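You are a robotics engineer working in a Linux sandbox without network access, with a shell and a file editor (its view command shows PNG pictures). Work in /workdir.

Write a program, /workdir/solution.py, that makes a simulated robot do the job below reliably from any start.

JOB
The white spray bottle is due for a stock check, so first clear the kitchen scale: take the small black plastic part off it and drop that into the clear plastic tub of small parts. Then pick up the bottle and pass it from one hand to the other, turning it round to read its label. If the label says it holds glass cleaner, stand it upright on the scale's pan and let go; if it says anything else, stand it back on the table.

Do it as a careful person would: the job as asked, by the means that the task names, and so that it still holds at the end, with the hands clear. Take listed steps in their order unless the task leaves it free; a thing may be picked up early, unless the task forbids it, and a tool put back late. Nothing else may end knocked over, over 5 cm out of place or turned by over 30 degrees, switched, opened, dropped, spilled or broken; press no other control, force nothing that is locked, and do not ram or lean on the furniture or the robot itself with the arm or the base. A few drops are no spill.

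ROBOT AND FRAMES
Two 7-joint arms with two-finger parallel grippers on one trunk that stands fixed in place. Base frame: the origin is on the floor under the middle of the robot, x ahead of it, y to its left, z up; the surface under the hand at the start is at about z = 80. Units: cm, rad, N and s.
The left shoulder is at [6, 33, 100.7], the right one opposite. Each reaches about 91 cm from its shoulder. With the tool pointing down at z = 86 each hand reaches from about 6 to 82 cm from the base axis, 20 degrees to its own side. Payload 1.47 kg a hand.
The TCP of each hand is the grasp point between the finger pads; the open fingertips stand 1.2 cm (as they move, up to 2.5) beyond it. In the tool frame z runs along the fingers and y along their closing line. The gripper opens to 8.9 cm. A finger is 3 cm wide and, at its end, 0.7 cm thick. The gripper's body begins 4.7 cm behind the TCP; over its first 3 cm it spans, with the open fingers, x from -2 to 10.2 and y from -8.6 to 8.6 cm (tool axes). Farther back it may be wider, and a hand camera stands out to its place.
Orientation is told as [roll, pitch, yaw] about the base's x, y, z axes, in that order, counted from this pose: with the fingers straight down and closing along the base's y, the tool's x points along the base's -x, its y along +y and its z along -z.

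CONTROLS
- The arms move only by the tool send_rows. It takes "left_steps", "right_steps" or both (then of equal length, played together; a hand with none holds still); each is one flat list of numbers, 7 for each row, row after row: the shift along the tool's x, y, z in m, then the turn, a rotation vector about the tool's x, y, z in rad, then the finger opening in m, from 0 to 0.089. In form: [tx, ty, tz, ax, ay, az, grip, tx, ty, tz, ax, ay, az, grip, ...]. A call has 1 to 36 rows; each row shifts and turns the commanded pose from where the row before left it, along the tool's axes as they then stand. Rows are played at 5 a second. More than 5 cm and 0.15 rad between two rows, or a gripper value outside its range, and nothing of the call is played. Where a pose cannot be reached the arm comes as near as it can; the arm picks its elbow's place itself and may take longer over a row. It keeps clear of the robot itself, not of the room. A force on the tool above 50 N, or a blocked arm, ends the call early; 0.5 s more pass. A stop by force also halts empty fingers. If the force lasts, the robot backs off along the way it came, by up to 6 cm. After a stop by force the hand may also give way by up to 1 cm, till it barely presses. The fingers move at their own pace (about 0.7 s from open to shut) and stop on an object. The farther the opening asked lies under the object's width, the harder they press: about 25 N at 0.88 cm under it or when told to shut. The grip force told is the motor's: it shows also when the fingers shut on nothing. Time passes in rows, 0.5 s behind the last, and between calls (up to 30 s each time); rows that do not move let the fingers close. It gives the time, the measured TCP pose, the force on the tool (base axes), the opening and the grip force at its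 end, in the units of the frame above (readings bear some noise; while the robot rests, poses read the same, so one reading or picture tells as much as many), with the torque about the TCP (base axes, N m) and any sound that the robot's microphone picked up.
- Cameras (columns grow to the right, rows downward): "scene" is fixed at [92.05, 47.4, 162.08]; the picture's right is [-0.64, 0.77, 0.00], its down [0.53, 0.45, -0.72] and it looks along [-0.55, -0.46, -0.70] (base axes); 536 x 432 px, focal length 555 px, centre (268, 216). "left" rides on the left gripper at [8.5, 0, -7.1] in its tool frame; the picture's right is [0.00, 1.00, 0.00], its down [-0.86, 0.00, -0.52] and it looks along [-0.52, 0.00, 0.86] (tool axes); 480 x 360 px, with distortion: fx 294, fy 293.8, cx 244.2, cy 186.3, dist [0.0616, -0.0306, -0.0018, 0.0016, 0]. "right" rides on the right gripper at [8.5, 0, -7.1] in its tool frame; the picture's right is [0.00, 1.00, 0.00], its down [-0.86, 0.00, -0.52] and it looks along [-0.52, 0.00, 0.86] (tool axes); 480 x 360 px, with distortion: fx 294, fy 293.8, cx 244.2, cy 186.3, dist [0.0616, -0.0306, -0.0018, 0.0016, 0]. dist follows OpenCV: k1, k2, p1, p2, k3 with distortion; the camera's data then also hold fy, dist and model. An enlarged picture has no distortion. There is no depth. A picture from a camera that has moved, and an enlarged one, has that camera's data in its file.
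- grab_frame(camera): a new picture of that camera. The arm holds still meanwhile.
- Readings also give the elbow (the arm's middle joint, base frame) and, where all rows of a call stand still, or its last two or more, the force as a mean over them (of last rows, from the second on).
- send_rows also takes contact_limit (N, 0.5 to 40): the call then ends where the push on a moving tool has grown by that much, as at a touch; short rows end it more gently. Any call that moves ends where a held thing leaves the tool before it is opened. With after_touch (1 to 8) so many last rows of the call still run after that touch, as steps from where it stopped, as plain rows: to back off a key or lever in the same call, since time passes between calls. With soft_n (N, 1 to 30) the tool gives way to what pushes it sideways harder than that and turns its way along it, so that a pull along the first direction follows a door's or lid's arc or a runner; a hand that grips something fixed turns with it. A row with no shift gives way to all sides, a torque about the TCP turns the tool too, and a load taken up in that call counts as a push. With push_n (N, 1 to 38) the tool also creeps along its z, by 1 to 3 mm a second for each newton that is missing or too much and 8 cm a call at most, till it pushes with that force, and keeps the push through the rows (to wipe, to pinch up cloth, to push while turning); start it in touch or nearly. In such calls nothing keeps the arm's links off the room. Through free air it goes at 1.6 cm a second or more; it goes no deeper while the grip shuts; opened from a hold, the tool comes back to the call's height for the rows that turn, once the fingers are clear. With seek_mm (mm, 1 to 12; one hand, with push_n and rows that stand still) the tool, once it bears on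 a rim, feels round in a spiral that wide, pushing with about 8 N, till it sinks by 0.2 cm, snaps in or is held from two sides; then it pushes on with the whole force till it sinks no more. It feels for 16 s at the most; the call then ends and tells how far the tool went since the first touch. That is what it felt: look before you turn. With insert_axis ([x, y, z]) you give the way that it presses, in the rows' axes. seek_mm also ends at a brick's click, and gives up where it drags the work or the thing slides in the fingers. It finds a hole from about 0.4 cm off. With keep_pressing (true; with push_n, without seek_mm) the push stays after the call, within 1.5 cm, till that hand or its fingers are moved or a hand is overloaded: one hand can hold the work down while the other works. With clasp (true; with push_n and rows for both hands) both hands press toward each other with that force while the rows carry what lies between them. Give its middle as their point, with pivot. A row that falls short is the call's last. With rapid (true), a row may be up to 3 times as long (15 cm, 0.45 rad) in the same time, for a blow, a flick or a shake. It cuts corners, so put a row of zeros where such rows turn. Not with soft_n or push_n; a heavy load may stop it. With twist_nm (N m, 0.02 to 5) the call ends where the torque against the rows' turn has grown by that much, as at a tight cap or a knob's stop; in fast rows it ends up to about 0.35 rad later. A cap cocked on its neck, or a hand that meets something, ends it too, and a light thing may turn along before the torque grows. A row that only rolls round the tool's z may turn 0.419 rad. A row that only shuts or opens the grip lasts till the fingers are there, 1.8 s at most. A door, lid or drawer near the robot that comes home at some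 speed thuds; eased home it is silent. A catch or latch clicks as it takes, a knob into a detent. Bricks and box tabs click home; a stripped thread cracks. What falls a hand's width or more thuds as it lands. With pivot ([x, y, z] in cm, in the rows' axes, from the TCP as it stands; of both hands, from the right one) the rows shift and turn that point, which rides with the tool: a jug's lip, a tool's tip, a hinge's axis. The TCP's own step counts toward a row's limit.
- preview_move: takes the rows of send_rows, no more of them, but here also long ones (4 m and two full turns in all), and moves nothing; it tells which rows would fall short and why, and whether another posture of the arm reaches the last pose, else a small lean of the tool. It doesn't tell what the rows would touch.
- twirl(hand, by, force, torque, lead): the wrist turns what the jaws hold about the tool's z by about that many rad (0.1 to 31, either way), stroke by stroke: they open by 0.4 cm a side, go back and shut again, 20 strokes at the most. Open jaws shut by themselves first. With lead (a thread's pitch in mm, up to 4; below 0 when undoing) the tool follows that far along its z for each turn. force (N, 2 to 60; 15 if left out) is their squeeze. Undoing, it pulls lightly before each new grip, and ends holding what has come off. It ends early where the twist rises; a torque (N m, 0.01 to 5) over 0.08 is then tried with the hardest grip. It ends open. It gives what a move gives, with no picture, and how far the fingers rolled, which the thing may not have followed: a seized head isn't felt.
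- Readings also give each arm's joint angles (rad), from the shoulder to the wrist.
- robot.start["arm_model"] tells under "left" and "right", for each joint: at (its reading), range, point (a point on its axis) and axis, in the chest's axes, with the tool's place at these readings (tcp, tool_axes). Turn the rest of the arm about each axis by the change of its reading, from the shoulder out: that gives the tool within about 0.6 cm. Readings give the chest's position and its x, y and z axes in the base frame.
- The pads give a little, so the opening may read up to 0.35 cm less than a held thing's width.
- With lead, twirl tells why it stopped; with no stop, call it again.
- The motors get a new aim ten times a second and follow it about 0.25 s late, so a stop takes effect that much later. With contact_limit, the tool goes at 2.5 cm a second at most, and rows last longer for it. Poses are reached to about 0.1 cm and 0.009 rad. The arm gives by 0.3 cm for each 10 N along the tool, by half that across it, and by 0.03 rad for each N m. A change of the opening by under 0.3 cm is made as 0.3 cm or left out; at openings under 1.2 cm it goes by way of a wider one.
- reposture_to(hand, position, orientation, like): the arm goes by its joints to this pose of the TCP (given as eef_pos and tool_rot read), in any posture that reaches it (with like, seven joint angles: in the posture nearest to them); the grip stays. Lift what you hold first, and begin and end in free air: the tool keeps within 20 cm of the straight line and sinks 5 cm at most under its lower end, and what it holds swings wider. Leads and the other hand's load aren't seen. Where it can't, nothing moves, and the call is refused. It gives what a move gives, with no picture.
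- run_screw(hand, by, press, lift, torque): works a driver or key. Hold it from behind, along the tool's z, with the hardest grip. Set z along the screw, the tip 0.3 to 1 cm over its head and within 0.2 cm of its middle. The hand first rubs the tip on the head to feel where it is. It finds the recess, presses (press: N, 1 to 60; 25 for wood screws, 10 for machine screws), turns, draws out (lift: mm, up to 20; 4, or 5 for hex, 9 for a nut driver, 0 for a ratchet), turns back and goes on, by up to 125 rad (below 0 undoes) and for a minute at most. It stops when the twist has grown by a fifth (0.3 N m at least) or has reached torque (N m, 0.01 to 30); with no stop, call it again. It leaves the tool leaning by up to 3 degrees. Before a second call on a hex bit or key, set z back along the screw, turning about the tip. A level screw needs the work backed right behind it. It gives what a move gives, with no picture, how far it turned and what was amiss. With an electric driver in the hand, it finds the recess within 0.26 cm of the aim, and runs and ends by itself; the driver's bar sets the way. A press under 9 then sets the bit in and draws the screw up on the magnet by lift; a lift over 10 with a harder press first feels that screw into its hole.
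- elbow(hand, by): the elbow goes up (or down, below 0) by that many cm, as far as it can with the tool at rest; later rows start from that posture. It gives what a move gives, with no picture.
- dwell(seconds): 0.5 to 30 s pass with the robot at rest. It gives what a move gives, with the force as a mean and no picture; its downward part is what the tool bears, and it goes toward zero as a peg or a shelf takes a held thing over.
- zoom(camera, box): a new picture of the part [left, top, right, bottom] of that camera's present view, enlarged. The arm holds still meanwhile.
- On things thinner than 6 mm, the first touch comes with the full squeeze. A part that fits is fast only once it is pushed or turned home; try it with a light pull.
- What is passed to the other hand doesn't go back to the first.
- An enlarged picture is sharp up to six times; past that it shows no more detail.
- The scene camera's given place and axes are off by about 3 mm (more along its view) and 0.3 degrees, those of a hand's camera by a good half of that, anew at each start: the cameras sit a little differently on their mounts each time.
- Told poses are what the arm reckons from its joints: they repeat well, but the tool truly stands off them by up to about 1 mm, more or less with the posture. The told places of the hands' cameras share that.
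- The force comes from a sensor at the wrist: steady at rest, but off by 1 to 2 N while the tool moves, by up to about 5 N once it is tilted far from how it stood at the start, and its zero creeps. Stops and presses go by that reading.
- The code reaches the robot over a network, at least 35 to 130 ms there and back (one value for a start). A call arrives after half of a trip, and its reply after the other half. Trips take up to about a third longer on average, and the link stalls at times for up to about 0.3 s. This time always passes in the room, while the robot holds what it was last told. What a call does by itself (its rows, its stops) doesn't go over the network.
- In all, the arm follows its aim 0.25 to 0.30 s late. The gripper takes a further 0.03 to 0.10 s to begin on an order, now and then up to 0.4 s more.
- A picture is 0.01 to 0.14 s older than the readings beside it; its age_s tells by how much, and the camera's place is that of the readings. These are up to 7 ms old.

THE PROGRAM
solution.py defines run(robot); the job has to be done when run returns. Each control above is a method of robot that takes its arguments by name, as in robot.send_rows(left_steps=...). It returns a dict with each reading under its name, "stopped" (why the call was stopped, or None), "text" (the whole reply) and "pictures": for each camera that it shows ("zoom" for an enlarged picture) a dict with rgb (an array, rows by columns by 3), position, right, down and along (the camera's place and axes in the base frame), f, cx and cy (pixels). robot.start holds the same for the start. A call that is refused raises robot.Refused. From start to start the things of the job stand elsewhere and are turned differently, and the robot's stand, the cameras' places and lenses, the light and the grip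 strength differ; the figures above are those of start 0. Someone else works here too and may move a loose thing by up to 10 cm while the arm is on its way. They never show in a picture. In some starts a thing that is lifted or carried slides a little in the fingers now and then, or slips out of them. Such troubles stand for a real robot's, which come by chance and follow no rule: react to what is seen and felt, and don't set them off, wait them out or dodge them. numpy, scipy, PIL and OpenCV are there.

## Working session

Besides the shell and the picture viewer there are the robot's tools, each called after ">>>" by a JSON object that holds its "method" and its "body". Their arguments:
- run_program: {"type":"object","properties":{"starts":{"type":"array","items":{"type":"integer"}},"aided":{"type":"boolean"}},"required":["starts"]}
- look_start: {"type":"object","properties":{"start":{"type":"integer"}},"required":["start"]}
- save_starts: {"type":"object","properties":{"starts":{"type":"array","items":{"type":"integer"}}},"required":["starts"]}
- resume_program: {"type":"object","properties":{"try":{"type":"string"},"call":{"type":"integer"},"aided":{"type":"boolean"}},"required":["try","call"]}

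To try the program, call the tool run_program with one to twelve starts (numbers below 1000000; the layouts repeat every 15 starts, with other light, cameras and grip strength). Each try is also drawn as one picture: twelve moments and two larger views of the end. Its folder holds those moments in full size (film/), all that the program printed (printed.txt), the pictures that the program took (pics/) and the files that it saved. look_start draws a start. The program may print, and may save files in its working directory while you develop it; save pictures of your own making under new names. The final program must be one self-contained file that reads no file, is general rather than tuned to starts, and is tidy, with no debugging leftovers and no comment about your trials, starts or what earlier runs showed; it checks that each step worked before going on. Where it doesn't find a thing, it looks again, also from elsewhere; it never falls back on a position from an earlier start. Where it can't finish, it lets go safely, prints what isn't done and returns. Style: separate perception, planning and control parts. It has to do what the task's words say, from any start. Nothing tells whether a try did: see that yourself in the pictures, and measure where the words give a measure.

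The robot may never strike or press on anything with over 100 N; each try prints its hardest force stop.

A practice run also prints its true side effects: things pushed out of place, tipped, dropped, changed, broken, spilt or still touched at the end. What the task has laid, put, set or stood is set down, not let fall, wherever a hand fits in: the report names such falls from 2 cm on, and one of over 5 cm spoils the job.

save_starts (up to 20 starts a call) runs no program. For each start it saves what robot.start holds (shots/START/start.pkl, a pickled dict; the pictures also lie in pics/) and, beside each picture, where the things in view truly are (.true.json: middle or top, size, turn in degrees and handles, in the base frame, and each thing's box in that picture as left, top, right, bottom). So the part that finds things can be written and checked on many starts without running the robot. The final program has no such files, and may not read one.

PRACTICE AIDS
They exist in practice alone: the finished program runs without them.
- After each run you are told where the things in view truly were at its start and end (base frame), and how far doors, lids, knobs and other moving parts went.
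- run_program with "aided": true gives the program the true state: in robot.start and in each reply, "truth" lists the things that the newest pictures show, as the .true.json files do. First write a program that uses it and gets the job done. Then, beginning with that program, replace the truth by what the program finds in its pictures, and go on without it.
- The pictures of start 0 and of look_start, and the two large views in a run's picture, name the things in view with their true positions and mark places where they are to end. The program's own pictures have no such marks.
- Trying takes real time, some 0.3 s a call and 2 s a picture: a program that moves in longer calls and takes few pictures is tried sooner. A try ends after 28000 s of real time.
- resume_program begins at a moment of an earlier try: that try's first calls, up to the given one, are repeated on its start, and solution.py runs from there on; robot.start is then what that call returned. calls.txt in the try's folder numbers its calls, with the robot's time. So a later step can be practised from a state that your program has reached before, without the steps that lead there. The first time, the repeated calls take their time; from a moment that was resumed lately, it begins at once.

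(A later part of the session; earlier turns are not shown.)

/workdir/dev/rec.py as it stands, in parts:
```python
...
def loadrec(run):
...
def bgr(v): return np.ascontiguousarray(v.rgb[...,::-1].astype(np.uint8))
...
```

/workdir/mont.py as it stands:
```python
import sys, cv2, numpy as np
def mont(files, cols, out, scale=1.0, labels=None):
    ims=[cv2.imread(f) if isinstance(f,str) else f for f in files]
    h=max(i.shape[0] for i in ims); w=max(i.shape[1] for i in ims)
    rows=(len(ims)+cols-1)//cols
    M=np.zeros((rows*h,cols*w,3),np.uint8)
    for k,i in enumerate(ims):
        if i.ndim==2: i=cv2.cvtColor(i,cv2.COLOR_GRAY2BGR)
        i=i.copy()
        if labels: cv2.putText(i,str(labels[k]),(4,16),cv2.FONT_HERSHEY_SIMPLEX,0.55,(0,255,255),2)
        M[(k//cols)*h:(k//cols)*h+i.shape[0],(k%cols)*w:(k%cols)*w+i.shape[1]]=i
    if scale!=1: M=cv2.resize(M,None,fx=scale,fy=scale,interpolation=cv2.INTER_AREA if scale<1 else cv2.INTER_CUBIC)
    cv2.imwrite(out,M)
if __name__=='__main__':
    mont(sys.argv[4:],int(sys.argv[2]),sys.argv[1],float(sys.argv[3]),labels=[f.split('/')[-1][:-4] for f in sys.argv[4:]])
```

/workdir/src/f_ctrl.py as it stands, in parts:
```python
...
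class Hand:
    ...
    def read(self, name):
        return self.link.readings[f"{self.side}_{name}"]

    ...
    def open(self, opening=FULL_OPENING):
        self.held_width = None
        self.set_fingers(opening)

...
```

>>> {"method": "run_program", "body": {"starts": [0,4,7,8,9,11,12,13,14], "aided": true}}

```text
start 0: the program ran to its end; ended at 139 s after 76 calls; force stops 0; side effects: none; picture: runs/011_start0/film.png
truly, at the start (base frame, cm): swivel housing middle [47.7, -18.8, 82.9], turned -74.0 degrees; plastic tub middle [74.2, 2.3, 82.4], turned -137.0 degrees; spray bottle middle [49.8, 29.1, 93.5], turned 121.0 degrees; kitchen scale pan top [49.8, -15.0, 81.8], turned -90.0 degrees; spray bottle trigger middle [51.7, 25.9, 102.5], turned to -0.0 degrees (shut 0.0, open 20.0); kitchen scale tare button middle [39.4, -20.5, 81.9], slid to -0.0 (shut 0.0, open 0.2); kitchen scale middle [48.0, -15.0, 80.9], turned -90.0 degrees; rechargeable battery middle [60.8, 22.6, 82.8], turned -15.0 degrees; rechargeable battery middle [61.0, 24.8, 82.8], turned -38.0 degrees; lamp driver board middle [62.5, -11.0, 80.9], turned -71.0 degrees; rechargeable battery middle [61.1, 26.9, 82.8], turned -61.0 degrees
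truly, at the end (base frame, cm): swivel housing middle [75.8, 3.0, 81.5], turned -64.0 degrees; plastic tub middle [74.2, 2.3, 82.4], turned -137.0 degrees; spray bottle middle [49.7, -14.6, 95.3], turned -89.0 degrees; kitchen scale pan top [49.8, -15.0, 81.8], turned -90.0 degrees; terminal block middle [62.5, -34.0, 81.3], turned -97.0 degrees; spray bottle trigger middle [49.6, -10.9, 104.3], turned to -0.0 degrees (shut 0.0, open 20.0); kitchen scale tare button middle [39.4, -20.5, 81.9], slid to -0.0 (shut 0.0, open 0.2); kitchen scale middle [48.0, -15.0, 80.9], turned -90.0 degrees; cleaning brush middle [61.5, -48.0, 81.7], turned -78.0 degrees; radio board middle [63.5, -21.5, 80.9], turned -114.0 degrees; lid middle [71.0, -45.0, 84.7], turned -120.0 degrees; stripped cable end middle [73.1, -30.7, 82.0], turned -70.0 degrees; flux jar middle [71.0, -45.0, 82.5], turned -120.0 degrees; cable lug block middle [74.0, -33.0, 81.2], turned -70.0 degrees; lamp driver board middle [62.5, -11.0, 80.9], turned -71.0 degrees; sooted glass fuse middle [69.6, -15.8, 80.3], turned -55.0 degrees
truly, parts that move: spray bottle trigger turns from 0 (shut) to 20 (open) degrees: -0 at the start, -0 to -0 on the way, -0 at the end; kitchen scale tare button slides from 0 (shut) to 2 (open) mm: -0 at the start, -0 to -0 on the way, -0 at the end; slotted terminal screw turns from 0 (shut) to 340 (open) degrees: 0 at the start, 0 to 0 on the way, 0 at the end; cross-head terminal screw turns from 0 (shut) to 340 (open) degrees: 0 at the start, 0 to 0 on the way, 0 at the end; bit case lid turns from 0 (shut) to 150 (open) degrees: -0 at the start, -0 to -0 on the way, -0 at the end
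The black part is in the tub.
The bottle is passed over. Its label reads: GLASS CLEANER
Trying again: the load on the right hand changed on the way.
The bottle stands on the scale.

start 4: the program ran to its end; ended at 125 s after 74 calls; force stops 0; side effects: none; picture: runs/011_start4/film.png
truly, at the start (base frame, cm): swivel housing middle [52.8, -20.2, 82.9], turned 141.0 degrees; plastic tub middle [74.2, 2.3, 82.4], turned -137.0 degrees; spray bottle middle [47.6, 6.8, 93.5], turned -112.0 degrees; kitchen scale pan top [49.8, -15.0, 81.8], turned -90.0 degrees; spray bottle trigger middle [48.9, 10.2, 102.5], turned to -0.0 degrees (shut 0.0, open 20.0); kitchen scale tare button middle [39.4, -20.5, 81.9], slid to -0.0 (shut 0.0, open 0.2); kitchen scale middle [48.0, -15.0, 80.9], turned -90.0 degrees; slotted terminal screw middle [62.7, -32.4, 82.8], turned to 0.0 degrees (shut 0.0, open 340.0); cross-head terminal screw middle [62.3, -35.6, 82.8], turned to 0.0 degrees (shut 0.0, open 340.0); rechargeable battery middle [60.8, 22.6, 82.8], turned -15.0 degrees; terminal block middle [62.5, -34.0, 81.3], turned -97.0 degrees; radio board middle [63.5, -21.5, 80.9], turned -114.0 degrees; rechargeable battery middle [61.0, 24.8, 82.8], turned -38.0 degrees; rechargeable battery middle [61.1, 26.9, 82.8], turned -61.0 degrees; repair form pad middle [62.9, 12.6, 80.3], turned -97.0 degrees; lamp driver board middle [62.5, -11.0, 80.9], turned -71.0 degrees
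truly, at the end (base frame, cm): swivel housing middle [75.7, 3.3, 81.5], turned 149.0 degrees; plastic tub middle [74.2, 2.3, 82.4], turned -137.0 degrees; spray bottle middle [49.7, -14.9, 95.3], turned -92.0 degrees; kitchen scale pan top [49.8, -15.0, 81.8], turned -90.0 degrees; terminal block middle [62.5, -34.0, 81.3], turned -97.0 degrees; spray bottle trigger middle [49.8, -11.2, 104.3], turned to -0.0 degrees (shut 0.0, open 20.0); kitchen scale tare button middle [39.4, -20.5, 81.9], slid to -0.0 (shut 0.0, open 0.2); cleaning brush middle [61.5, -48.0, 81.7], turned -78.0 degrees; kitchen scale middle [48.0, -15.0, 80.9], turned -90.0 degrees; radio board middle [63.5, -21.5, 80.9], turned -114.0 degrees; lid middle [71.0, -45.0, 84.7], turned -120.0 degrees; flux jar middle [71.0, -45.0, 82.5], turned -120.0 degrees; cable lug block middle [74.0, -33.0, 81.2], turned -70.0 degrees; lamp driver board middle [62.5, -11.0, 80.9], turned -71.0 degrees; sooted glass fuse middle [69.6, -15.8, 80.3], turned -55.0 degrees; test lead middle [81.3, -51.5, 80.5]
truly, parts that move: spray bottle trigger turns from 0 (shut) to 20 (open) degrees: -0 at the start, -0 to -0 on the way, -0 at the end; kitchen scale tare button slides from 0 (shut) to 2 (open) mm: -0 at the start, -0 to -0 on the way, -0 at the end; slotted terminal screw turns from 0 (shut) to 340 (open) degrees: 0 at the start, 0 to 0 on the way, 0 at the end; cross-head terminal screw turns from 0 (shut) to 340 (open) degrees: 0 at the start, 0 to 0 on the way, 0 at the end; bit case lid turns from 0 (shut) to 150 (open) degrees: -0 at the start, -0 to -0 on the way, -0 at the end; bit case latch turns from 0 (shut) to 75 (open) degrees: 0 at the start, 0 to 0 on the way, 0 at the end
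The black part is in the tub.
The bottle is passed over. Its label reads: GLASS CLEANER
Trying again: the load on the right hand changed on the way.
The bottle stands on the scale.

start 7: the program ran to its end; ended at 130 s after 80 calls; force stops 0; side effects: none; picture: runs/011_start7/film.png
truly, at the start (base frame, cm): swivel housing middle [40.0, -14.1, 82.9], turned 13.0 degrees; plastic tub middle [69.2, 2.3, 82.4], turned -137.0 degrees; spray bottle middle [34.9, 11.8, 93.5], turned -84.0 degrees; kitchen scale pan top [44.8, -15.0, 81.8], turned -90.0 degrees; spray bottle trigger middle [34.5, 15.5, 102.5], turned to -0.0 degrees (shut 0.0, open 20.0); kitchen scale tare button middle [34.4, -20.5, 81.9], slid to -0.0 (shut 0.0, open 0.2); rechargeable battery middle [55.8, 22.6, 82.8], turned -15.0 degrees; kitchen scale middle [43.0, -15.0, 80.9], turned -90.0 degrees; rechargeable battery middle [56.0, 24.8, 82.8], turned -38.0 degrees; repair form pad middle [57.9, 12.6, 80.3], turned -97.0 degrees; rechargeable battery middle [56.1, 26.9, 82.8], turned -61.0 degrees; rechargeable battery middle [56.3, 29.1, 82.8], turned -84.0 degrees; battery rack middle [56.2, 28.0, 80.8], turned -94.0 degrees; rechargeable battery middle [56.4, 31.2, 82.8], turned -107.0 degrees; rechargeable battery middle [56.6, 33.4, 82.8], turned -130.0 degrees; lamp driver board middle [57.5, -11.0, 80.9], turned -71.0 degrees
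truly, at the end (base frame, cm): swivel housing middle [71.0, 3.4, 81.5], turned 14.0 degrees; plastic tub middle [69.2, 2.3, 82.4], turned -137.0 degrees; spray bottle middle [45.8, -14.4, 95.3], turned -89.0 degrees; kitchen scale pan top [44.8, -15.0, 81.8], turned -90.0 degrees; terminal block middle [57.5, -34.0, 81.3], turned -97.0 degrees; spray bottle trigger middle [45.7, -10.7, 104.3], turned to -0.0 degrees (shut 0.0, open 20.0); kitchen scale tare button middle [34.4, -20.5, 81.9], slid to -0.0 (shut 0.0, open 0.2); cleaning brush middle [56.5, -48.0, 81.7], turned -78.0 degrees; radio board middle [58.5, -21.5, 80.9], turned -114.0 degrees; kitchen scale middle [43.0, -15.0, 80.9], turned -90.0 degrees; lid middle [66.0, -45.0, 84.7], turned -120.0 degrees; stripped cable end middle [68.1, -30.7, 82.0], turned -70.0 degrees; flux jar middle [66.0, -45.0, 82.5], turned -120.0 degrees; cable lug block middle [69.0, -33.0, 81.2], turned -70.0 degrees; lamp driver board middle [57.5, -11.0, 80.9], turned -71.0 degrees; sooted glass fuse middle [64.6, -15.8, 80.3], turned -55.0 degrees
truly, parts that move: spray bottle trigger turns from 0 (shut) to 20 (open) degrees: -0 at the start, -0 to -0 on the way, -0 at the end; kitchen scale tare button slides from 0 (shut) to 2 (open) mm: -0 at the start, -0 to -0 on the way, -0 at the end; slotted terminal screw turns from 0 (shut) to 340 (open) degrees: 0 at the start, 0 to 0 on the way, 0 at the end; cross-head terminal screw turns from 0 (shut) to 340 (open) degrees: 0 at the start, 0 to 0 on the way, 0 at the end; bit case lid turns from 0 (shut) to 150 (open) degrees: -0 at the start, -0 to -0 on the way, -0 at the end; pouch zip slides from 0 (shut) to 110 (open) mm: 0 at the start, 0 to 0 on the way, 0 at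 the end
The black part is not between the fingers; looking again.
The black part is in the tub.
The bottle is passed over. Its label reads: GLASS CLEANER
Trying again: the load on the right hand changed on the way.
The bottle stands on the scale.

start 8: the program ran to its end; ended at 135 s after 78 calls; force stops 0; side effects: none; picture: runs/011_start8/film.png
truly, at the start (base frame, cm): swivel housing middle [52.5, -16.0, 82.9], turned -179.0 degrees; plastic tub middle [79.2, 2.3, 82.4], turned -137.0 degrees; spray bottle middle [51.0, 29.2, 93.5], turned -128.0 degrees; kitchen scale pan top [54.8, -15.0, 81.8], turned -90.0 degrees; spray bottle trigger middle [53.2, 32.1, 102.5], turned to -0.0 degrees (shut 0.0, open 20.0); kitchen scale tare button middle [44.4, -20.5, 81.9], slid to -0.0 (shut 0.0, open 0.2); kitchen scale middle [53.0, -15.0, 80.9], turned -90.0 degrees; rechargeable battery middle [65.8, 22.6, 82.8], turned -15.0 degrees; rechargeable battery middle [66.0, 24.8, 82.8], turned -38.0 degrees; rechargeable battery middle [66.1, 26.9, 82.8], turned -61.0 degrees; repair form pad middle [67.9, 12.6, 80.3], turned -97.0 degrees; lamp driver board middle [67.5, -11.0, 80.9], turned -71.0 degrees; rechargeable battery middle [66.3, 29.1, 82.8], turned -84.0 degrees
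truly, at the end (base frame, cm): swivel housing middle [81.2, 3.5, 81.5], turned -164.0 degrees; plastic tub middle [79.2, 2.3, 82.4], turned -137.0 degrees; spray bottle middle [54.7, -14.8, 95.3], turned -91.0 degrees; kitchen scale pan top [54.8, -15.0, 81.8], turned -90.0 degrees; terminal block middle [67.5, -34.0, 81.3], turned -97.0 degrees; spray bottle trigger middle [54.7, -11.2, 104.3], turned to -0.0 degrees (shut 0.0, open 20.0); kitchen scale tare button middle [44.4, -20.5, 81.9], slid to -0.0 (shut 0.0, open 0.2); kitchen scale middle [53.0, -15.0, 80.9], turned -90.0 degrees; cleaning brush middle [66.5, -48.0, 81.7], turned -78.0 degrees; radio board middle [68.5, -21.5, 80.9], turned -114.0 degrees; lid middle [76.0, -45.0, 84.7], turned -120.0 degrees; stripped cable end middle [78.1, -30.7, 82.0], turned -70.0 degrees; flux jar middle [76.0, -45.0, 82.5], turned -120.0 degrees; cable lug block middle [79.0, -33.0, 81.2], turned -70.0 degrees; lamp driver board middle [67.5, -11.0, 80.9], turned -71.0 degrees; sooted glass fuse middle [74.6, -15.8, 80.3], turned -55.0 degrees
truly, parts that move: spray bottle trigger turns from 0 (shut) to 20 (open) degrees: -0 at the start, -0 to -0 on the way, -0 at the end; kitchen scale tare button slides from 0 (shut) to 2 (open) mm: -0 at the start, -0 to -0 on the way, -0 at the end; slotted terminal screw turns from 0 (shut) to 340 (open) degrees: 0 at the start, 0 to 0 on the way, 0 at the end; cross-head terminal screw turns from 0 (shut) to 340 (open) degrees: 0 at the start, 0 to 0 on the way, 0 at the end; bit case lid turns from 0 (shut) to 150 (open) degrees: -0 at the start, -0 to -0 on the way, -0 at the end; bit case latch turns from 0 (shut) to 75 (open) degrees: 0 at the start, 0 to 0 on the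 way, 0 at the end
The black part is in the tub.
Trying again: the load on the left hand changed on the way.
The bottle is passed over. Its label reads: GLASS CLEANER
Trying again: the load on the right hand changed on the way.
The bottle stands on the scale.

start 9: the program ran to its end; ended at 172 s after 105 calls; force stops 0; side effects: none; picture: runs/011_start9/film.png
truly, at the start (base frame, cm): swivel housing middle [54.7, -24.4, 82.9], turned -87.0 degrees; plastic tub middle [74.2, -2.7, 82.4], turned -137.0 degrees; spray bottle middle [37.0, 12.1, 93.5], turned -48.0 degrees; kitchen scale pan top [49.8, -20.0, 81.8], turned -90.0 degrees; spray bottle trigger middle [34.6, 14.8, 102.5], turned to -0.0 degrees (shut 0.0, open 20.0); kitchen scale tare button middle [39.4, -25.5, 81.9], slid to -0.0 (shut 0.0, open 0.2); rechargeable battery middle [60.8, 17.6, 82.8], turned -15.0 degrees; rechargeable battery middle [61.0, 19.8, 82.8], turned -38.0 degrees; rechargeable battery middle [61.1, 21.9, 82.8], turned -61.0 degrees; repair form pad middle [62.9, 7.6, 80.3], turned -97.0 degrees; rechargeable battery middle [61.3, 24.1, 82.8], turned -84.0 degrees; kitchen scale middle [48.0, -20.0, 80.9], turned -90.0 degrees; battery rack middle [61.2, 23.0, 80.8], turned -94.0 degrees; rechargeable battery middle [61.4, 26.2, 82.8], turned -107.0 degrees; rechargeable battery middle [61.6, 28.3, 82.8], turned -130.0 degrees
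truly, at the end (base frame, cm): swivel housing middle [75.7, -1.7, 81.5], turned -74.0 degrees; plastic tub middle [74.2, -2.7, 82.4], turned -137.0 degrees; spray bottle middle [49.7, -19.8, 95.3], turned -90.0 degrees; spray bottle trigger middle [49.7, -16.1, 104.3], turned to -0.0 degrees (shut 0.0, open 20.0); terminal block middle [62.5, -39.0, 81.3], turned -97.0 degrees; kitchen scale tare button middle [39.4, -25.5, 81.9], slid to -0.0 (shut 0.0, open 0.2); kitchen scale middle [48.0, -20.0, 80.9], turned -90.0 degrees; radio board middle [63.5, -26.5, 80.9], turned -114.0 degrees; cleaning brush middle [61.5, -53.0, 81.7], turned -78.0 degrees; lid middle [71.0, -50.0, 84.7], turned -120.0 degrees; stripped cable end middle [73.1, -35.7, 82.0], turned -70.0 degrees; flux jar middle [71.0, -50.0, 82.5], turned -120.0 degrees; cable lug block middle [74.0, -38.0, 81.2], turned -70.0 degrees; lamp driver board middle [62.5, -16.0, 80.9], turned -71.0 degrees; sooted glass fuse middle [69.6, -20.8, 80.3], turned -55.0 degrees; pouch zip middle [84.2, -23.7, 81.7], slid to 0.0 (shut 0.0, open 11.0)
truly, parts that move: spray bottle trigger turns from 0 (shut) to 20 (open) degrees: -0 at the start, -0 to -0 on the way, -0 at the end; kitchen scale tare button slides from 0 (shut) to 2 (open) mm: -0 at the start, -0 to -0 on the way, -0 at the end; slotted terminal screw turns from 0 (shut) to 340 (open) degrees: 0 at the start, 0 to 0 on the way, 0 at the end; cross-head terminal screw turns from 0 (shut) to 340 (open) degrees: 0 at the start, 0 to 0 on the way, 0 at the end; pouch zip slides from 0 (shut) to 110 (open) mm: 0 at the start, 0 to 0 on the way, 0 at the end; bit case lid turns from 0 (shut) to 150 (open) degrees: -0 at the start, -0 to -0 on the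 way, -0 at the end; bit case latch turns from 0 (shut) to 75 (open) degrees: 0 at the start, 0 to 0 on the way, 0 at the end
The black part is in the tub.
Trying again: the load on the left hand changed on the way.
Trying again: the load on the left hand changed on the way.
The bottle is passed over. Its label reads: GLASS CLEANER
Trying again: the load on the right hand changed on the way.
Trying again: the load on the right hand changed on the way.
Trying again: the load on the right hand changed on the way.
The bottle stands on the scale.

start 11: the program ran to its end; ended at 117 s after 74 calls; force stops 0; side effects: none; picture: runs/011_start11/film.png
truly, at the start (base frame, cm): swivel housing middle [51.7, -25.2, 82.9], turned -56.0 degrees; plastic tub middle [74.2, -2.7, 82.4], turned -137.0 degrees; spray bottle middle [50.4, 8.6, 93.5], turned -28.0 degrees; kitchen scale pan top [49.8, -20.0, 81.8], turned -90.0 degrees; spray bottle trigger middle [47.1, 10.3, 102.5], turned to -0.0 degrees (shut 0.0, open 20.0); kitchen scale tare button middle [39.4, -25.5, 81.9], slid to -0.0 (shut 0.0, open 0.2); rechargeable battery middle [60.8, 17.6, 82.8], turned -15.0 degrees; rechargeable battery middle [61.0, 19.8, 82.8], turned -38.0 degrees; rechargeable battery middle [61.1, 21.9, 82.8], turned -61.0 degrees; rechargeable battery middle [61.3, 24.1, 82.8], turned -84.0 degrees; kitchen scale middle [48.0, -20.0, 80.9], turned -90.0 degrees; rechargeable battery middle [61.4, 26.2, 82.8], turned -107.0 degrees; repair form pad middle [62.9, 7.6, 80.3], turned -97.0 degrees; battery rack middle [61.2, 23.0, 80.8], turned -94.0 degrees; rechargeable battery middle [61.6, 28.4, 82.8], turned -130.0 degrees
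truly, at the end (base frame, cm): swivel housing middle [75.8, -1.7, 81.5], turned -52.0 degrees; plastic tub middle [74.2, -2.7, 82.4], turned -137.0 degrees; spray bottle middle [50.8, -19.4, 95.3], turned -93.0 degrees; kitchen scale pan top [49.8, -20.0, 81.8], turned -90.0 degrees; terminal block middle [62.5, -39.0, 81.3], turned -97.0 degrees; kitchen scale tare button middle [39.4, -25.5, 81.9], slid to -0.0 (shut 0.0, open 0.2); spray bottle trigger middle [51.0, -15.8, 104.3], turned to -0.0 degrees (shut 0.0, open 20.0); cleaning brush middle [61.5, -53.0, 81.7], turned -78.0 degrees; radio board middle [63.5, -26.5, 80.9], turned -114.0 degrees; kitchen scale middle [48.0, -20.0, 80.9], turned -90.0 degrees; lid middle [71.0, -50.0, 84.7], turned -120.0 degrees; stripped cable end middle [73.1, -35.7, 82.0], turned -70.0 degrees; flux jar middle [71.0, -50.0, 82.5], turned -120.0 degrees; cable lug block middle [74.0, -38.0, 81.2], turned -70.0 degrees; lamp driver board middle [62.5, -16.0, 80.9], turned -71.0 degrees; sooted glass fuse middle [69.6, -20.8, 80.3], turned -55.0 degrees
truly, parts that move: spray bottle trigger turns from 0 (shut) to 20 (open) degrees: -0 at the start, -0 to -0 on the way, -0 at the end; kitchen scale tare button slides from 0 (shut) to 2 (open) mm: -0 at the start, -0 to -0 on the way, -0 at the end; slotted terminal screw turns from 0 (shut) to 340 (open) degrees: 0 at the start, 0 to 0 on the way, 0 at the end; cross-head terminal screw turns from 0 (shut) to 340 (open) degrees: 0 at the start, 0 to 0 on the way, 0 at the end; bit case lid turns from 0 (shut) to 150 (open) degrees: -0 at the start, -0 to -0 on the way, -0 at the end; bit case latch turns from 0 (shut) to 75 (open) degrees: 0 at the start, 0 to 0 on the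 way, 0 at the end
The black part is in the tub.
The bottle is passed over. Its label reads: GLASS CLEANER
Trying again: the load on the right hand changed on the way.
The bottle stands on the scale.

start 12: the program ran to its end; ended at 126 s after 83 calls; force stops 0; side effects: none; picture: runs/011_start12/film.png
truly, at the start (base frame, cm): swivel housing middle [54.3, -19.6, 82.9], turned 91.0 degrees; plastic tub middle [74.2, -2.7, 82.4], turned -137.0 degrees; spray bottle middle [38.9, 1.6, 93.5], turned -152.0 degrees; kitchen scale pan top [49.8, -20.0, 81.8], turned -90.0 degrees; spray bottle trigger middle [42.2, 3.3, 102.5], turned to -0.0 degrees (shut 0.0, open 20.0); kitchen scale tare button middle [39.4, -25.5, 81.9], slid to -0.0 (shut 0.0, open 0.2); kitchen scale middle [48.0, -20.0, 80.9], turned -90.0 degrees; rechargeable battery middle [60.8, 17.6, 82.8], turned -15.0 degrees; slotted terminal screw middle [62.7, -37.4, 82.8], turned to 0.0 degrees (shut 0.0, open 340.0); rechargeable battery middle [61.0, 19.8, 82.8], turned -38.0 degrees; cross-head terminal screw middle [62.3, -40.6, 82.8], turned to 0.0 degrees (shut 0.0, open 340.0); radio board middle [63.5, -26.5, 80.9], turned -114.0 degrees; repair form pad middle [62.9, 7.6, 80.3], turned -97.0 degrees; rechargeable battery middle [61.1, 21.9, 82.8], turned -61.0 degrees; terminal block middle [62.5, -39.0, 81.3], turned -97.0 degrees; rechargeable battery middle [61.3, 24.1, 82.8], turned -84.0 degrees
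truly, at the end (base frame, cm): swivel housing middle [75.9, -3.3, 81.4], turned -73.0 degrees; plastic tub middle [74.2, -2.6, 82.4], turned -138.0 degrees; spray bottle middle [50.8, -20.1, 95.3], turned -90.0 degrees; kitchen scale pan top [49.8, -20.0, 81.8], turned -90.0 degrees; terminal block middle [62.5, -39.0, 81.3], turned -97.0 degrees; spray bottle trigger middle [50.8, -16.4, 104.3], turned to -0.0 degrees (shut 0.0, open 20.0); kitchen scale tare button middle [39.4, -25.5, 81.9], slid to -0.0 (shut 0.0, open 0.2); cleaning brush middle [61.5, -53.0, 81.7], turned -78.0 degrees; radio board middle [63.5, -26.5, 80.9], turned -114.0 degrees; kitchen scale middle [48.0, -20.0, 80.9], turned -90.0 degrees; lid middle [71.0, -50.0, 84.7], turned -120.0 degrees; stripped cable end middle [73.1, -35.7, 82.0], turned -70.0 degrees; flux jar middle [71.0, -50.0, 82.5], turned -120.0 degrees; cable lug block middle [74.0, -38.0, 81.2], turned -70.0 degrees; lamp driver board middle [62.5, -16.0, 80.9], turned -71.0 degrees; sooted glass fuse middle [69.6, -20.8, 80.3], turned -55.0 degrees
truly, parts that move: spray bottle trigger turns from 0 (shut) to 20 (open) degrees: -0 at the start, -0 to -0 on the way, -0 at the end; kitchen scale tare button slides from 0 (shut) to 2 (open) mm: -0 at the start, -0 to -0 on the way, -0 at the end; slotted terminal screw turns from 0 (shut) to 340 (open) degrees: 0 at the start, 0 to 0 on the way, 0 at the end; cross-head terminal screw turns from 0 (shut) to 340 (open) degrees: 0 at the start, 0 to 0 on the way, 0 at the end; pouch zip slides from 0 (shut) to 110 (open) mm: 0 at the start, 0 to 0 on the way, 0 at the end; bit case lid turns from 0 (shut) to 150 (open) degrees: -0 at the start, -0 to -0 on the way, -0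 at the end; bit case latch turns from 0 (shut) to 75 (open) degrees: 0 at the start, 0 to 0 on the way, 0 at the end; tool pouch lid turns from 0 (shut) to 160 (open) degrees: -0 at the start, -0 to -0 on the way, -0 at the end
The black part is not between the fingers; looking again.
The black part is in the tub.
The bottle is passed over. Its label reads: GLASS CLEANER
Trying again: the load on the right hand changed on the way.
The bottle stands on the scale.

start 13: the program ran to its end; ended at 159 s after 108 calls; force stops 0; side effects: none; picture: runs/011_start13/film.png
truly, at the start (base frame, cm): swivel housing middle [53.2, -8.0, 82.9], turned 92.0 degrees; plastic tub middle [74.2, 7.3, 82.4], turned -137.0 degrees; spray bottle middle [48.0, 8.4, 93.5], turned -78.0 degrees; kitchen scale pan top [49.8, -10.0, 81.8], turned -90.0 degrees; spray bottle trigger middle [47.3, 12.0, 102.5], turned to -0.0 degrees (shut 0.0, open 20.0); kitchen scale tare button middle [39.4, -15.5, 81.9], slid to -0.0 (shut 0.0, open 0.2); kitchen scale middle [48.0, -10.0, 80.9], turned -90.0 degrees; slotted terminal screw middle [62.7, -27.4, 82.8], turned to 0.0 degrees (shut 0.0, open 340.0); radio board middle [63.5, -16.5, 80.9], turned -114.0 degrees; lamp driver board middle [62.5, -6.0, 80.9], turned -71.0 degrees; cross-head terminal screw middle [62.3, -30.6, 82.8], turned to 0.0 degrees (shut 0.0, open 340.0); rechargeable battery middle [60.8, 27.6, 82.8], turned -15.0 degrees; rechargeable battery middle [61.0, 29.8, 82.8], turned -38.0 degrees; terminal block middle [62.5, -29.0, 81.3], turned -97.0 degrees; rechargeable battery middle [61.1, 31.9, 82.8], turned -61.0 degrees; repair form pad middle [62.9, 17.6, 80.3], turned -97.0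 degrees
truly, at the end (base frame, cm): swivel housing middle [76.3, 8.3, 81.5], turned 80.0 degrees; plastic tub middle [74.2, 7.3, 82.4], turned -137.0 degrees; spray bottle middle [49.7, -9.8, 95.3], turned -89.0 degrees; kitchen scale pan top [49.8, -10.0, 81.8], turned -90.0 degrees; terminal block middle [62.5, -29.0, 81.3], turned -97.0 degrees; spray bottle trigger middle [49.6, -6.1, 104.3], turned to -0.0 degrees (shut 0.0, open 20.0); kitchen scale tare button middle [39.4, -15.5, 81.9], slid to -0.0 (shut 0.0, open 0.2); cleaning brush middle [61.5, -43.0, 81.7], turned -78.0 degrees; kitchen scale middle [48.0, -10.0, 80.9], turned -90.0 degrees; radio board middle [63.5, -16.5, 80.9], turned -114.0 degrees; lid middle [71.0, -40.0, 84.7], turned -120.0 degrees; stripped cable end middle [73.1, -25.7, 82.0], turned -70.0 degrees; flux jar middle [71.0, -40.0, 82.5], turned -120.0 degrees; cable lug block middle [74.0, -28.0, 81.2], turned -70.0 degrees; lamp driver board middle [62.5, -6.0, 80.9], turned -71.0 degrees; sooted glass fuse middle [69.6, -10.8, 80.3], turned -55.0 degrees
truly, parts that move: spray bottle trigger turns from 0 (shut) to 20 (open) degrees: -0 at the start, -0 to -0 on the way, -0 at the end; kitchen scale tare button slides from 0 (shut) to 2 (open) mm: -0 at the start, -0 to -0 on the way, -0 at the end; slotted terminal screw turns from 0 (shut) to 340 (open) degrees: 0 at the start, 0 to 0 on the way, 0 at the end; cross-head terminal screw turns from 0 (shut) to 340 (open) degrees: 0 at the start, 0 to 0 on the way, 0 at the end; pouch zip slides from 0 (shut) to 110 (open) mm: 0 at the start, 0 to 0 on the way, 0 at the end; bit case lid turns from 0 (shut) to 150 (open) degrees: -0 at the start, -0 to -0 on the way,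 -0 at the end; bit case latch turns from 0 (shut) to 75 (open) degrees: 0 at the start, 0 to 0 on the way, 0 at the end
The black part is not between the fingers; looking again.
The black part is not between the fingers; looking again.
The black part is not between the fingers; looking again.
The black part is not between the fingers; looking again.
The black part is not between the fingers; looking again.
Trying again: the black part keeps moving.
The black part is in the tub.
The bottle is passed over. Its label reads: GLASS CLEANER
Trying again: the load on the right hand changed on the way.
The bottle stands on the scale.

start 14: the program ran to its end; ended at 171 s after 89 calls; force stops 0; side effects: none; picture: runs/011_start14/film.png
truly, at the start (base frame, cm): swivel housing middle [43.8, -12.7, 82.9], turned 108.0 degrees; plastic tub middle [74.2, 7.3, 82.4], turned -137.0 degrees; spray bottle middle [47.5, 20.2, 93.5], turned 133.0 degrees; kitchen scale pan top [49.8, -10.0, 81.8], turned -90.0 degrees; spray bottle trigger middle [50.0, 17.5, 102.5], turned to -0.0 degrees (shut 0.0, open 20.0); kitchen scale tare button middle [39.4, -15.5, 81.9], slid to -0.0 (shut 0.0, open 0.2); rechargeable battery middle [60.8, 27.6, 82.8], turned -15.0 degrees; kitchen scale middle [48.0, -10.0, 80.9], turned -90.0 degrees; repair form pad middle [62.9, 17.6, 80.3], turned -97.0 degrees; rechargeable battery middle [61.0, 29.8, 82.8], turned -38.0 degrees; rechargeable battery middle [61.1, 31.9, 82.8], turned -61.0 degrees; rechargeable battery middle [61.3, 34.1, 82.8], turned -84.0 degrees; battery rack middle [61.2, 33.0, 80.8], turned -94.0 degrees; lamp driver board middle [62.5, -6.0, 80.9], turned -71.0 degrees; rechargeable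 battery middle [61.6, 38.3, 82.8], turned -130.0 degrees
truly, at the end (base frame, cm): swivel housing middle [76.0, 8.1, 81.5], turned 97.0 degrees; plastic tub middle [74.2, 7.3, 82.4], turned -137.0 degrees; spray bottle middle [49.8, -9.5, 95.3], turned -91.0 degrees; kitchen scale pan top [49.8, -10.0, 81.8], turned -90.0 degrees; terminal block middle [62.5, -29.0, 81.3], turned -97.0 degrees; spray bottle trigger middle [49.9, -5.8, 104.3], turned to -0.0 degrees (shut 0.0, open 20.0); kitchen scale tare button middle [39.4, -15.5, 81.9], slid to -0.0 (shut 0.0, open 0.2); kitchen scale middle [48.0, -10.0, 80.9], turned -90.0 degrees; radio board middle [63.5, -16.5, 80.9], turned -114.0 degrees; cleaning brush middle [61.5, -43.0, 81.7], turned -78.0 degrees; lid middle [71.0, -40.0, 84.7], turned -120.0 degrees; stripped cable end middle [73.1, -25.7, 82.0], turned -70.0 degrees; flux jar middle [71.0, -40.0, 82.5], turned -120.0 degrees; cable lug block middle [74.0, -28.0, 81.2], turned -70.0 degrees; lamp driver board middle [62.5, -6.0, 80.9], turned -71.0 degrees; sooted glass fuse middle [69.6, -10.8, 80.3], turned -55.0 degrees
truly, parts that move: spray bottle trigger turns from 0 (shut) to 20 (open) degrees: -0 at the start, -0 to -0 on the way, -0 at the end; kitchen scale tare button slides from 0 (shut) to 2 (open) mm: -0 at the start, -0 to -0 on the way, -0 at the end; slotted terminal screw turns from 0 (shut) to 340 (open) degrees: 0 at the start, 0 to 0 on the way, 0 at the end; cross-head terminal screw turns from 0 (shut) to 340 (open) degrees: 0 at the start, 0 to 0 on the way, 0 at the end; bit case lid turns from 0 (shut) to 150 (open) degrees: -0 at the start, -0 to -0 on the way, -0 at the end; bit case latch turns from 0 (shut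) to 75 (open) degrees: 0 at the start, 0 to 0 on the way, 0 at the end
The black part is in the tub.
Trying again: the load on the left hand changed on the way.
The bottle is passed over. Its label reads: GLASS CLEANER
Trying again: the load on the right hand changed on the way.
The bottle stands on the scale.
```

```bash
cd /workdir && cat > dev/lg.sh <<'E'
#!/bin/bash
# lg.sh run pattern before after [b|p]
if [ "$5" = p ]; then f='s/spray.*//'; else f='s/swivel.*spray/spray/'; fi
grep -B$3 -A$4 -E "$2" /workdir/runs/$1/log.txt | sed "$f"'; s/q \[[^]]*\]//; s/stopped in //; s/ (.*hand): the force on the tool changed.*/ LIMIT/; s/grab_frame/grab/; s/ ([0-9.]*s)//' | cut -c1-140 | grep -v 'find_scale None'
E
chmod +x dev/lg.sh; dev/lg.sh 011_start0 'right hand changed' 6 5; echo; dev/lg.sh 011_start9 'hand changed' 2 4;  echo; dev/lg.sh 011_start8 'left hand changed' 2 3; echo;  dev/lg.sh 011_start13 'not between' 7 0 p | head -24;  echo;  dev/lg.sh 011_start12 'not between' 7 0 p | head -24; dev/lg.sh 011_start7 'not between' 4 0 p;  dev/lg.sh 011_start12 'tub_is_at' 10 4 p
```

```text
57 send l t 112.8 [30.17, 0.07, 115.76]  F [0.5, -0.1, 0.5] w 8.87 
58 grab left view 22 spray  [45.3, 9.0, 95.5] -89.0 1
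59 grab scene view 23 spray  [45.3, 9.0, 95.5] -89.0 1
   fit_bottle [45.35  8.65 82.17] yaw 90.1 tilt 0.7 s=38.0 True
   find_scale [ 47.8 -15.   81.8] yaw -2.6 tilt 0.0
60 send r t 114.3 [45.24, 7.13, 91.05]  F [-1.0, 0.4, -8.0] w 5.64 row 2 LIMIT
PRINT Trying again: the load on the right hand changed on the way.
61 send l t 115.3 [30.17, 0.08, 115.76]  F [0.2, -0.2, 0.3] w 8.87 
62 send l t 117.1 [27.2, 0.65, 125.26]  F [-0.1, -0.1, -0.1] w 8.87 
63 send l t 118.5 [30.09, 0.34, 115.77]  F [0.2, -0.2, 0.5] w 8.87 
64 send l t 119.5 [30.08, 0.34, 115.78]  F [0.1, 0.0, 0.5] w 8.87 
65 grab left view 24 spray  [45.2, 8.9, 95.8] -89.0 1

   read_label ['GLASS CLEANER']
40 send l t 63.4 [45.38, 3.86, 108.13]  F [0.1, 0.0, -7.6] w 2.42 row 16 LIMIT
PRINT Trying again: the load on the left hand changed on the way.
41 send r t 64.4 [45.01, -15.01, 98.48]  F [-0.9, 0.4, -0.7] w 8.89 
42 send r t 66.2 [45.0, -25.01, 98.49]  F [-0.8, 0.8, -0.5] w 8.89 
43 send l t 69.6 [45.17, 4.02, 108.01]  F [0.3, 0.0, -7.4] w 2.42 
44 send r t 71.0 [44.99, -15.05, 98.52]  F [-0.7, 0.5, -0.7] w 8.89 
--
   read_label ['GLASS CLEANER']
51 send l t 87.5 [45.09, 3.62, 108.69]  F [0.0, 0.2, -7.8] w 2.42 row 16 LIMIT
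PRINT Trying again: the load on the left hand changed on the way.
52 send r t 88.5 [45.02, -15.03, 98.5]  F [-0.5, 0.9, -0.7] w 8.89 
53 send r t 90.3 [44.99, -25.01, 98.48]  F [-0.7, 0.8, -1.1] w 8.89 
54 send l t 94.1 [44.43, 3.87, 108.74]  F [-0.2, 0.2, -7.6] w 2.42 
55 send r t 95.5 [45.02, -15.04, 98.52]  F [-0.6, 0.7, -1.0] w 8.89 
--
   find_scale [ 47.7 -19.8  81.8] yaw 0.0 tilt 0.0
75 send r t 132.0 [45.02, 2.86, 91.8]  F [-0.7, 0.4, -8.6] w 5.63 row 3 LIMIT
PRINT Trying again: the load on the right hand changed on the way.
76 send l t 133.0 [29.92, -4.4, 115.69]  F [-0.3, 0.5, 0.4] w 8.89 
77 send l t 134.8 [27.05, -3.82, 125.19]  F [0.0, 0.5, 0.0] w 8.89 
78 send l t 136.2 [29.78, -4.24, 115.81]  F [-0.4, 0.2, 0.5] w 8.89 
79 send l t 137.2 [29.8, -4.23, 115.81]  F [-0.1, 0.1, 0.3] w 8.89 
--
   find_scale [ 47.7 -19.8  81.8] yaw 0.0 tilt 0.0
82 send r t 141.7 [46.16, -3.35, 92.23]  F [-0.3, 0.5, -8.8] w 5.6 row 10 LIMIT
PRINT Trying again: the load on the right hand changed on the way.
83 send l t 142.7 [29.81, -4.24, 115.8]  F [-0.2, 0.3, 0.5] w 8.89 
84 send l t 144.6 [26.92, -3.7, 125.36]  F [-0.3, 0.0, 0.3] w 8.89 
85 send l t 146.0 [30.37, -7.35, 115.74]  F [-0.5, 0.3, 0.5] w 8.89 
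86 send l t 147.0 [30.42, -7.32, 115.69]  F [-0.4, 0.4, 0.5] w 8.89 
--
   find_scale [ 47.8 -19.9  81.8] yaw -0.9 tilt 0.0
89 send r t 155.4 [49.33, -19.3, 93.01]  F [-0.8, 0.3, -8.8] w 5.6 row 21 LIMIT
PRINT Trying again: the load on the right hand changed on the way.
90 send l t 156.5 [30.42, -7.31, 115.69]  F [-0.2, 0.5, 0.4] w 8.89 
91 send l t 158.3 [27.53, -6.72, 125.16]  F [0.1, 0.5, -0.1] w 8.89 
92 send l t 160.0 [32.06, -15.55, 115.76]  F [0.0, 0.4, -0.3] w 8.89 
93 send l t 161.1 [32.07, -15.51, 115.8]  F [-0.1, 0.3, 0.2] w 8.89 

37 send l t 56.8 [50.89, 28.74, 108.63]  F [0.3, 0.0, -8.0] w 2.4 
38 send l t 61.9 [50.29, 18.53, 108.37]  F [0.0, -0.1, -7.8] w 2.4 row 12 LIMIT
PRINT Trying again: the load on the left hand changed on the way.
39 send r t 63.0 [49.81, -17.81, 98.41]  F [-2.6, -0.9, -2.8] w 8.88 
40 send r t 64.8 [49.73, -27.85, 98.39]  F [-2.6, -1.0, -2.5] w 8.88 
41 send l t 69.4 [49.72, 8.84, 108.19]  F [-0.1, 0.2, -7.8] w 2.4 

   find_scale [ 47.8 -10.2  81.8] yaw -0.4 tilt 0.0
   find_part_on_scale [53.15 -8.15 82.45]
11 send r t 17.1 [52.55, -8.48, 87.55]  F [0.1, 0.1, 0.1] w 5.49 
12 send r t 18.9 [52.67, -8.47, 84.6]  F [0.3, 0.4, 0.2] w 5.49 
13 grab right view 5 swivel [53.2, -8.0, 82.9] 92.0 0 
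   find_part_on_scale [51.8  -8.85 82.45]
PRINT The black part is not between the fingers; looking again.
--
   find_scale [ 47.8 -10.1  81.8] yaw 0.0 tilt 0.0
   find_part_on_scale [52.9  -8.25 82.45]
17 send r t 23.7 [52.35, -8.61, 87.41]  F [0.1, 0.3, 0.0] w 5.49 
18 send r t 25.5 [52.35, -8.47, 84.64]  F [0.0, -0.2, 0.0] w 5.49 
19 grab right view 7 swivel [53.2, -8.0, 82.9] 92.0 0 
   find_part_on_scale [51.85 -8.85 82.45]
PRINT The black part is not between the fingers; looking again.
--
   find_scale [ 47.8 -10.2  81.8] yaw 0.0 tilt 0.0
   find_part_on_scale [52.9  -8.25 82.45]
23 send r t 30.2 [52.3, -8.54, 87.55]  F [-0.1, 0.2, 0.2] w 5.49 
24 send r t 32.0 [52.4, -8.53, 84.54]  F [-0.2, 0.1, -0.1] w 5.49 
25 grab right view 9 swivel [53.2, -8.0, 82.9] 92.0 0 
   find_part_on_scale [51.8  -8.85 82.45]
PRINT The black part is not between the fingers; looking again.
--

   find_part_on_scale [ 54.4  -19.75  82.45]
11 send r t 17.9 [53.87, -19.88, 87.51]  F [0.4, 0.2, -0.1] w 5.47 
12 send r t 19.7 [53.78, -19.89, 84.57]  F [0.2, 0.0, -0.1] w 5.47 
13 grab right view 5 swivel [53.9, -25.1, 82.9] 75.0 0 
   find_part_on_scale None
   find_fallen_part None
PRINT The black part is not between the fingers; looking again.
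11 send r t 18.0 [39.47, -14.27, 84.54]  F [0.0, 0.1, 0.1] w 5.49 
12 grab right view 5 swivel [40.0, -14.1, 82.9] 13.0 0 
   find_part_on_scale [ 39.1  -14.35  82.45]
PRINT The black part is not between the fingers; looking again.
24 grab scene view 9 swivel [53.9, -25.3, 87.0] 75.0 0 
25 grab left view 10 swivel [53.9, -25.3, 87.0] 75.0 0 
   find_standing_bottle [38.94  1.5  80.  ] yaw 29.4 tilt 0.0
26 send r t 35.0 [68.46, -5.59, 89.94]  F [0.5, 0.0, -0.2] w 1.12 
27 grab right view 11 swivel [70.4, -3.9, 88.4] 111.0 9 
   find_tub [74.21 -2.5  84.7 ]
   release_ways <generator object release_ways.<locals>.<genexpr> at 0x7f60e1877bc0>
28 send r t 37.9 [74.65, -2.16, 88.85]  F [0.3, -0.3, -0.4] w 1.08 
29 send r t 39.5 [74.61, -2.04, 87.4]  F [0.1, 0.1, 0.2] w 1.08 row 3 LIMIT
30 grab right view 12 swivel [76.5, -0.4, 85.9] 113.0 9 
   tub_is_at True
31 send r t 41.0 [74.54, -2.14, 87.4]  F [0.1, -0.1, -0.4] w 3.08 
32 send r t 43.0 [68.39, -5.64, 89.85]  F [0.2, -0.4, -0.5] w 3.08 
33 grab right view 13 swivel [75.9, -3.3, 81.4] -73.0 103 
   find_tub [74.33 -2.75 84.7 ]
```

```bash
cd /workdir && dev/lg.sh 011_start12 'not between' 0 16 p; dev/lg.sh 011_start13 'keeps moving' 0 18 p; python - <<'E'
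exec(open('/workdir/dev/rec.py').read())
ims=[]
for s,ids in ((13,(4,5)),(7,(5,)),(12,(5,6,7,8,11,12))):
    V,R=loadrec(f'011_start{s}')
    ims+=[bgr(V[i]) for i in ids]
mont(ims,3,'view/a.png',0.85)
E
```

```text
PRINT The black part is not between the fingers; looking again.
14 send r t 21.6 [53.8, -19.88, 92.59]  F [0.3, -0.2, -0.2] w 5.47 
15 send r t 22.6 [53.8, -19.88, 92.56]  F [0.4, -0.1, -0.1] w 5.47 
16 grab right view 6 swivel [53.9, -25.1, 82.9] 75.0 0 
   find_scale [ 48.1 -20.1  81.8] yaw 0.0 tilt 0.0
   find_part_on_scale [ 54.1  -25.15  82.45]
17 send r t 24.1 [53.51, -25.29, 92.51]  F [0.2, 0.1, -0.1] w 5.47 
18 grab right view 7 swivel [53.9, -25.1, 82.9] 75.0 0 
   find_scale [ 48.1 -20.3  81.8] yaw -0.9 tilt 0.0
   find_part_on_scale [ 54.   -25.35  82.45]
19 send r t 25.9 [53.42, -25.45, 87.55]  F [0.3, 0.0, 0.0] w 5.47 
20 send r t 27.6 [53.42, -25.43, 84.55]  F [0.0, 0.0, -0.2] w 5.47 
21 grab right view 8 swivel [53.9, -25.1, 82.9] 75.0 0 
   find_part_on_scale [ 54.15 -25.35  82.45]
22 send r t 29.3 [53.44, -25.43, 84.71]  F [0.0, -0.5, 2.3] w 2.16 
23 send r t 30.5 [53.41, -25.47, 88.78]  F [0.2, -0.4, -0.2] w 2.16 
PRINT Trying again: the black part keeps moving.
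39 send r t 48.2 [52.34, -8.56, 92.6]  F [-0.2, 0.1, -0.2] w 5.49 
40 send r t 50.0 [48.6, -10.49, 96.5]  F [0.7, -0.3, -0.1] w 5.49 
41 grab right view 14 swivel [53.2, -8.0, 82.9] 92.0 0 
   find_part_on_scale [53.05 -8.15 82.45]
42 send r t 51.4 [48.63, -10.48, 96.51]  F [0.5, -0.3, 0.2] w 5.49 
43 send r t 53.4 [52.72, -8.57, 92.57]  F [0.1, 0.2, 0.3] w 5.49 
44 grab right view 15 swivel [53.2, -8.0, 82.9] 92.0 0 
   find_scale [ 47.9 -10.2  81.8] yaw 0.0 tilt 0.0
   find_part_on_scale [53.2  -8.2  82.45]
45 send r t 55.2 [52.84, -8.67, 87.55]  F [-0.3, 0.0, -0.2] w 5.49 
46 send r t 57.0 [52.79, -8.67, 84.47]  F [0.2, -0.1, 0.0] w 5.49 
47 grab right view 16 swivel [53.2, -8.0, 82.9] 92.0 0 
   find_part_on_scale [53.25 -8.15 82.45]
48 send r t 58.7 [52.81, -8.62, 84.69]  F [-0.5, 0.6, 3.1] w 2.28 
49 send r t 60.0 [52.78, -8.66, 88.77]  F [0.0, 0.0, -0.1] w 2.28 
50 grab scene view 17 swivel [53.3, -8.1, 87.1] 92.0 4 
```

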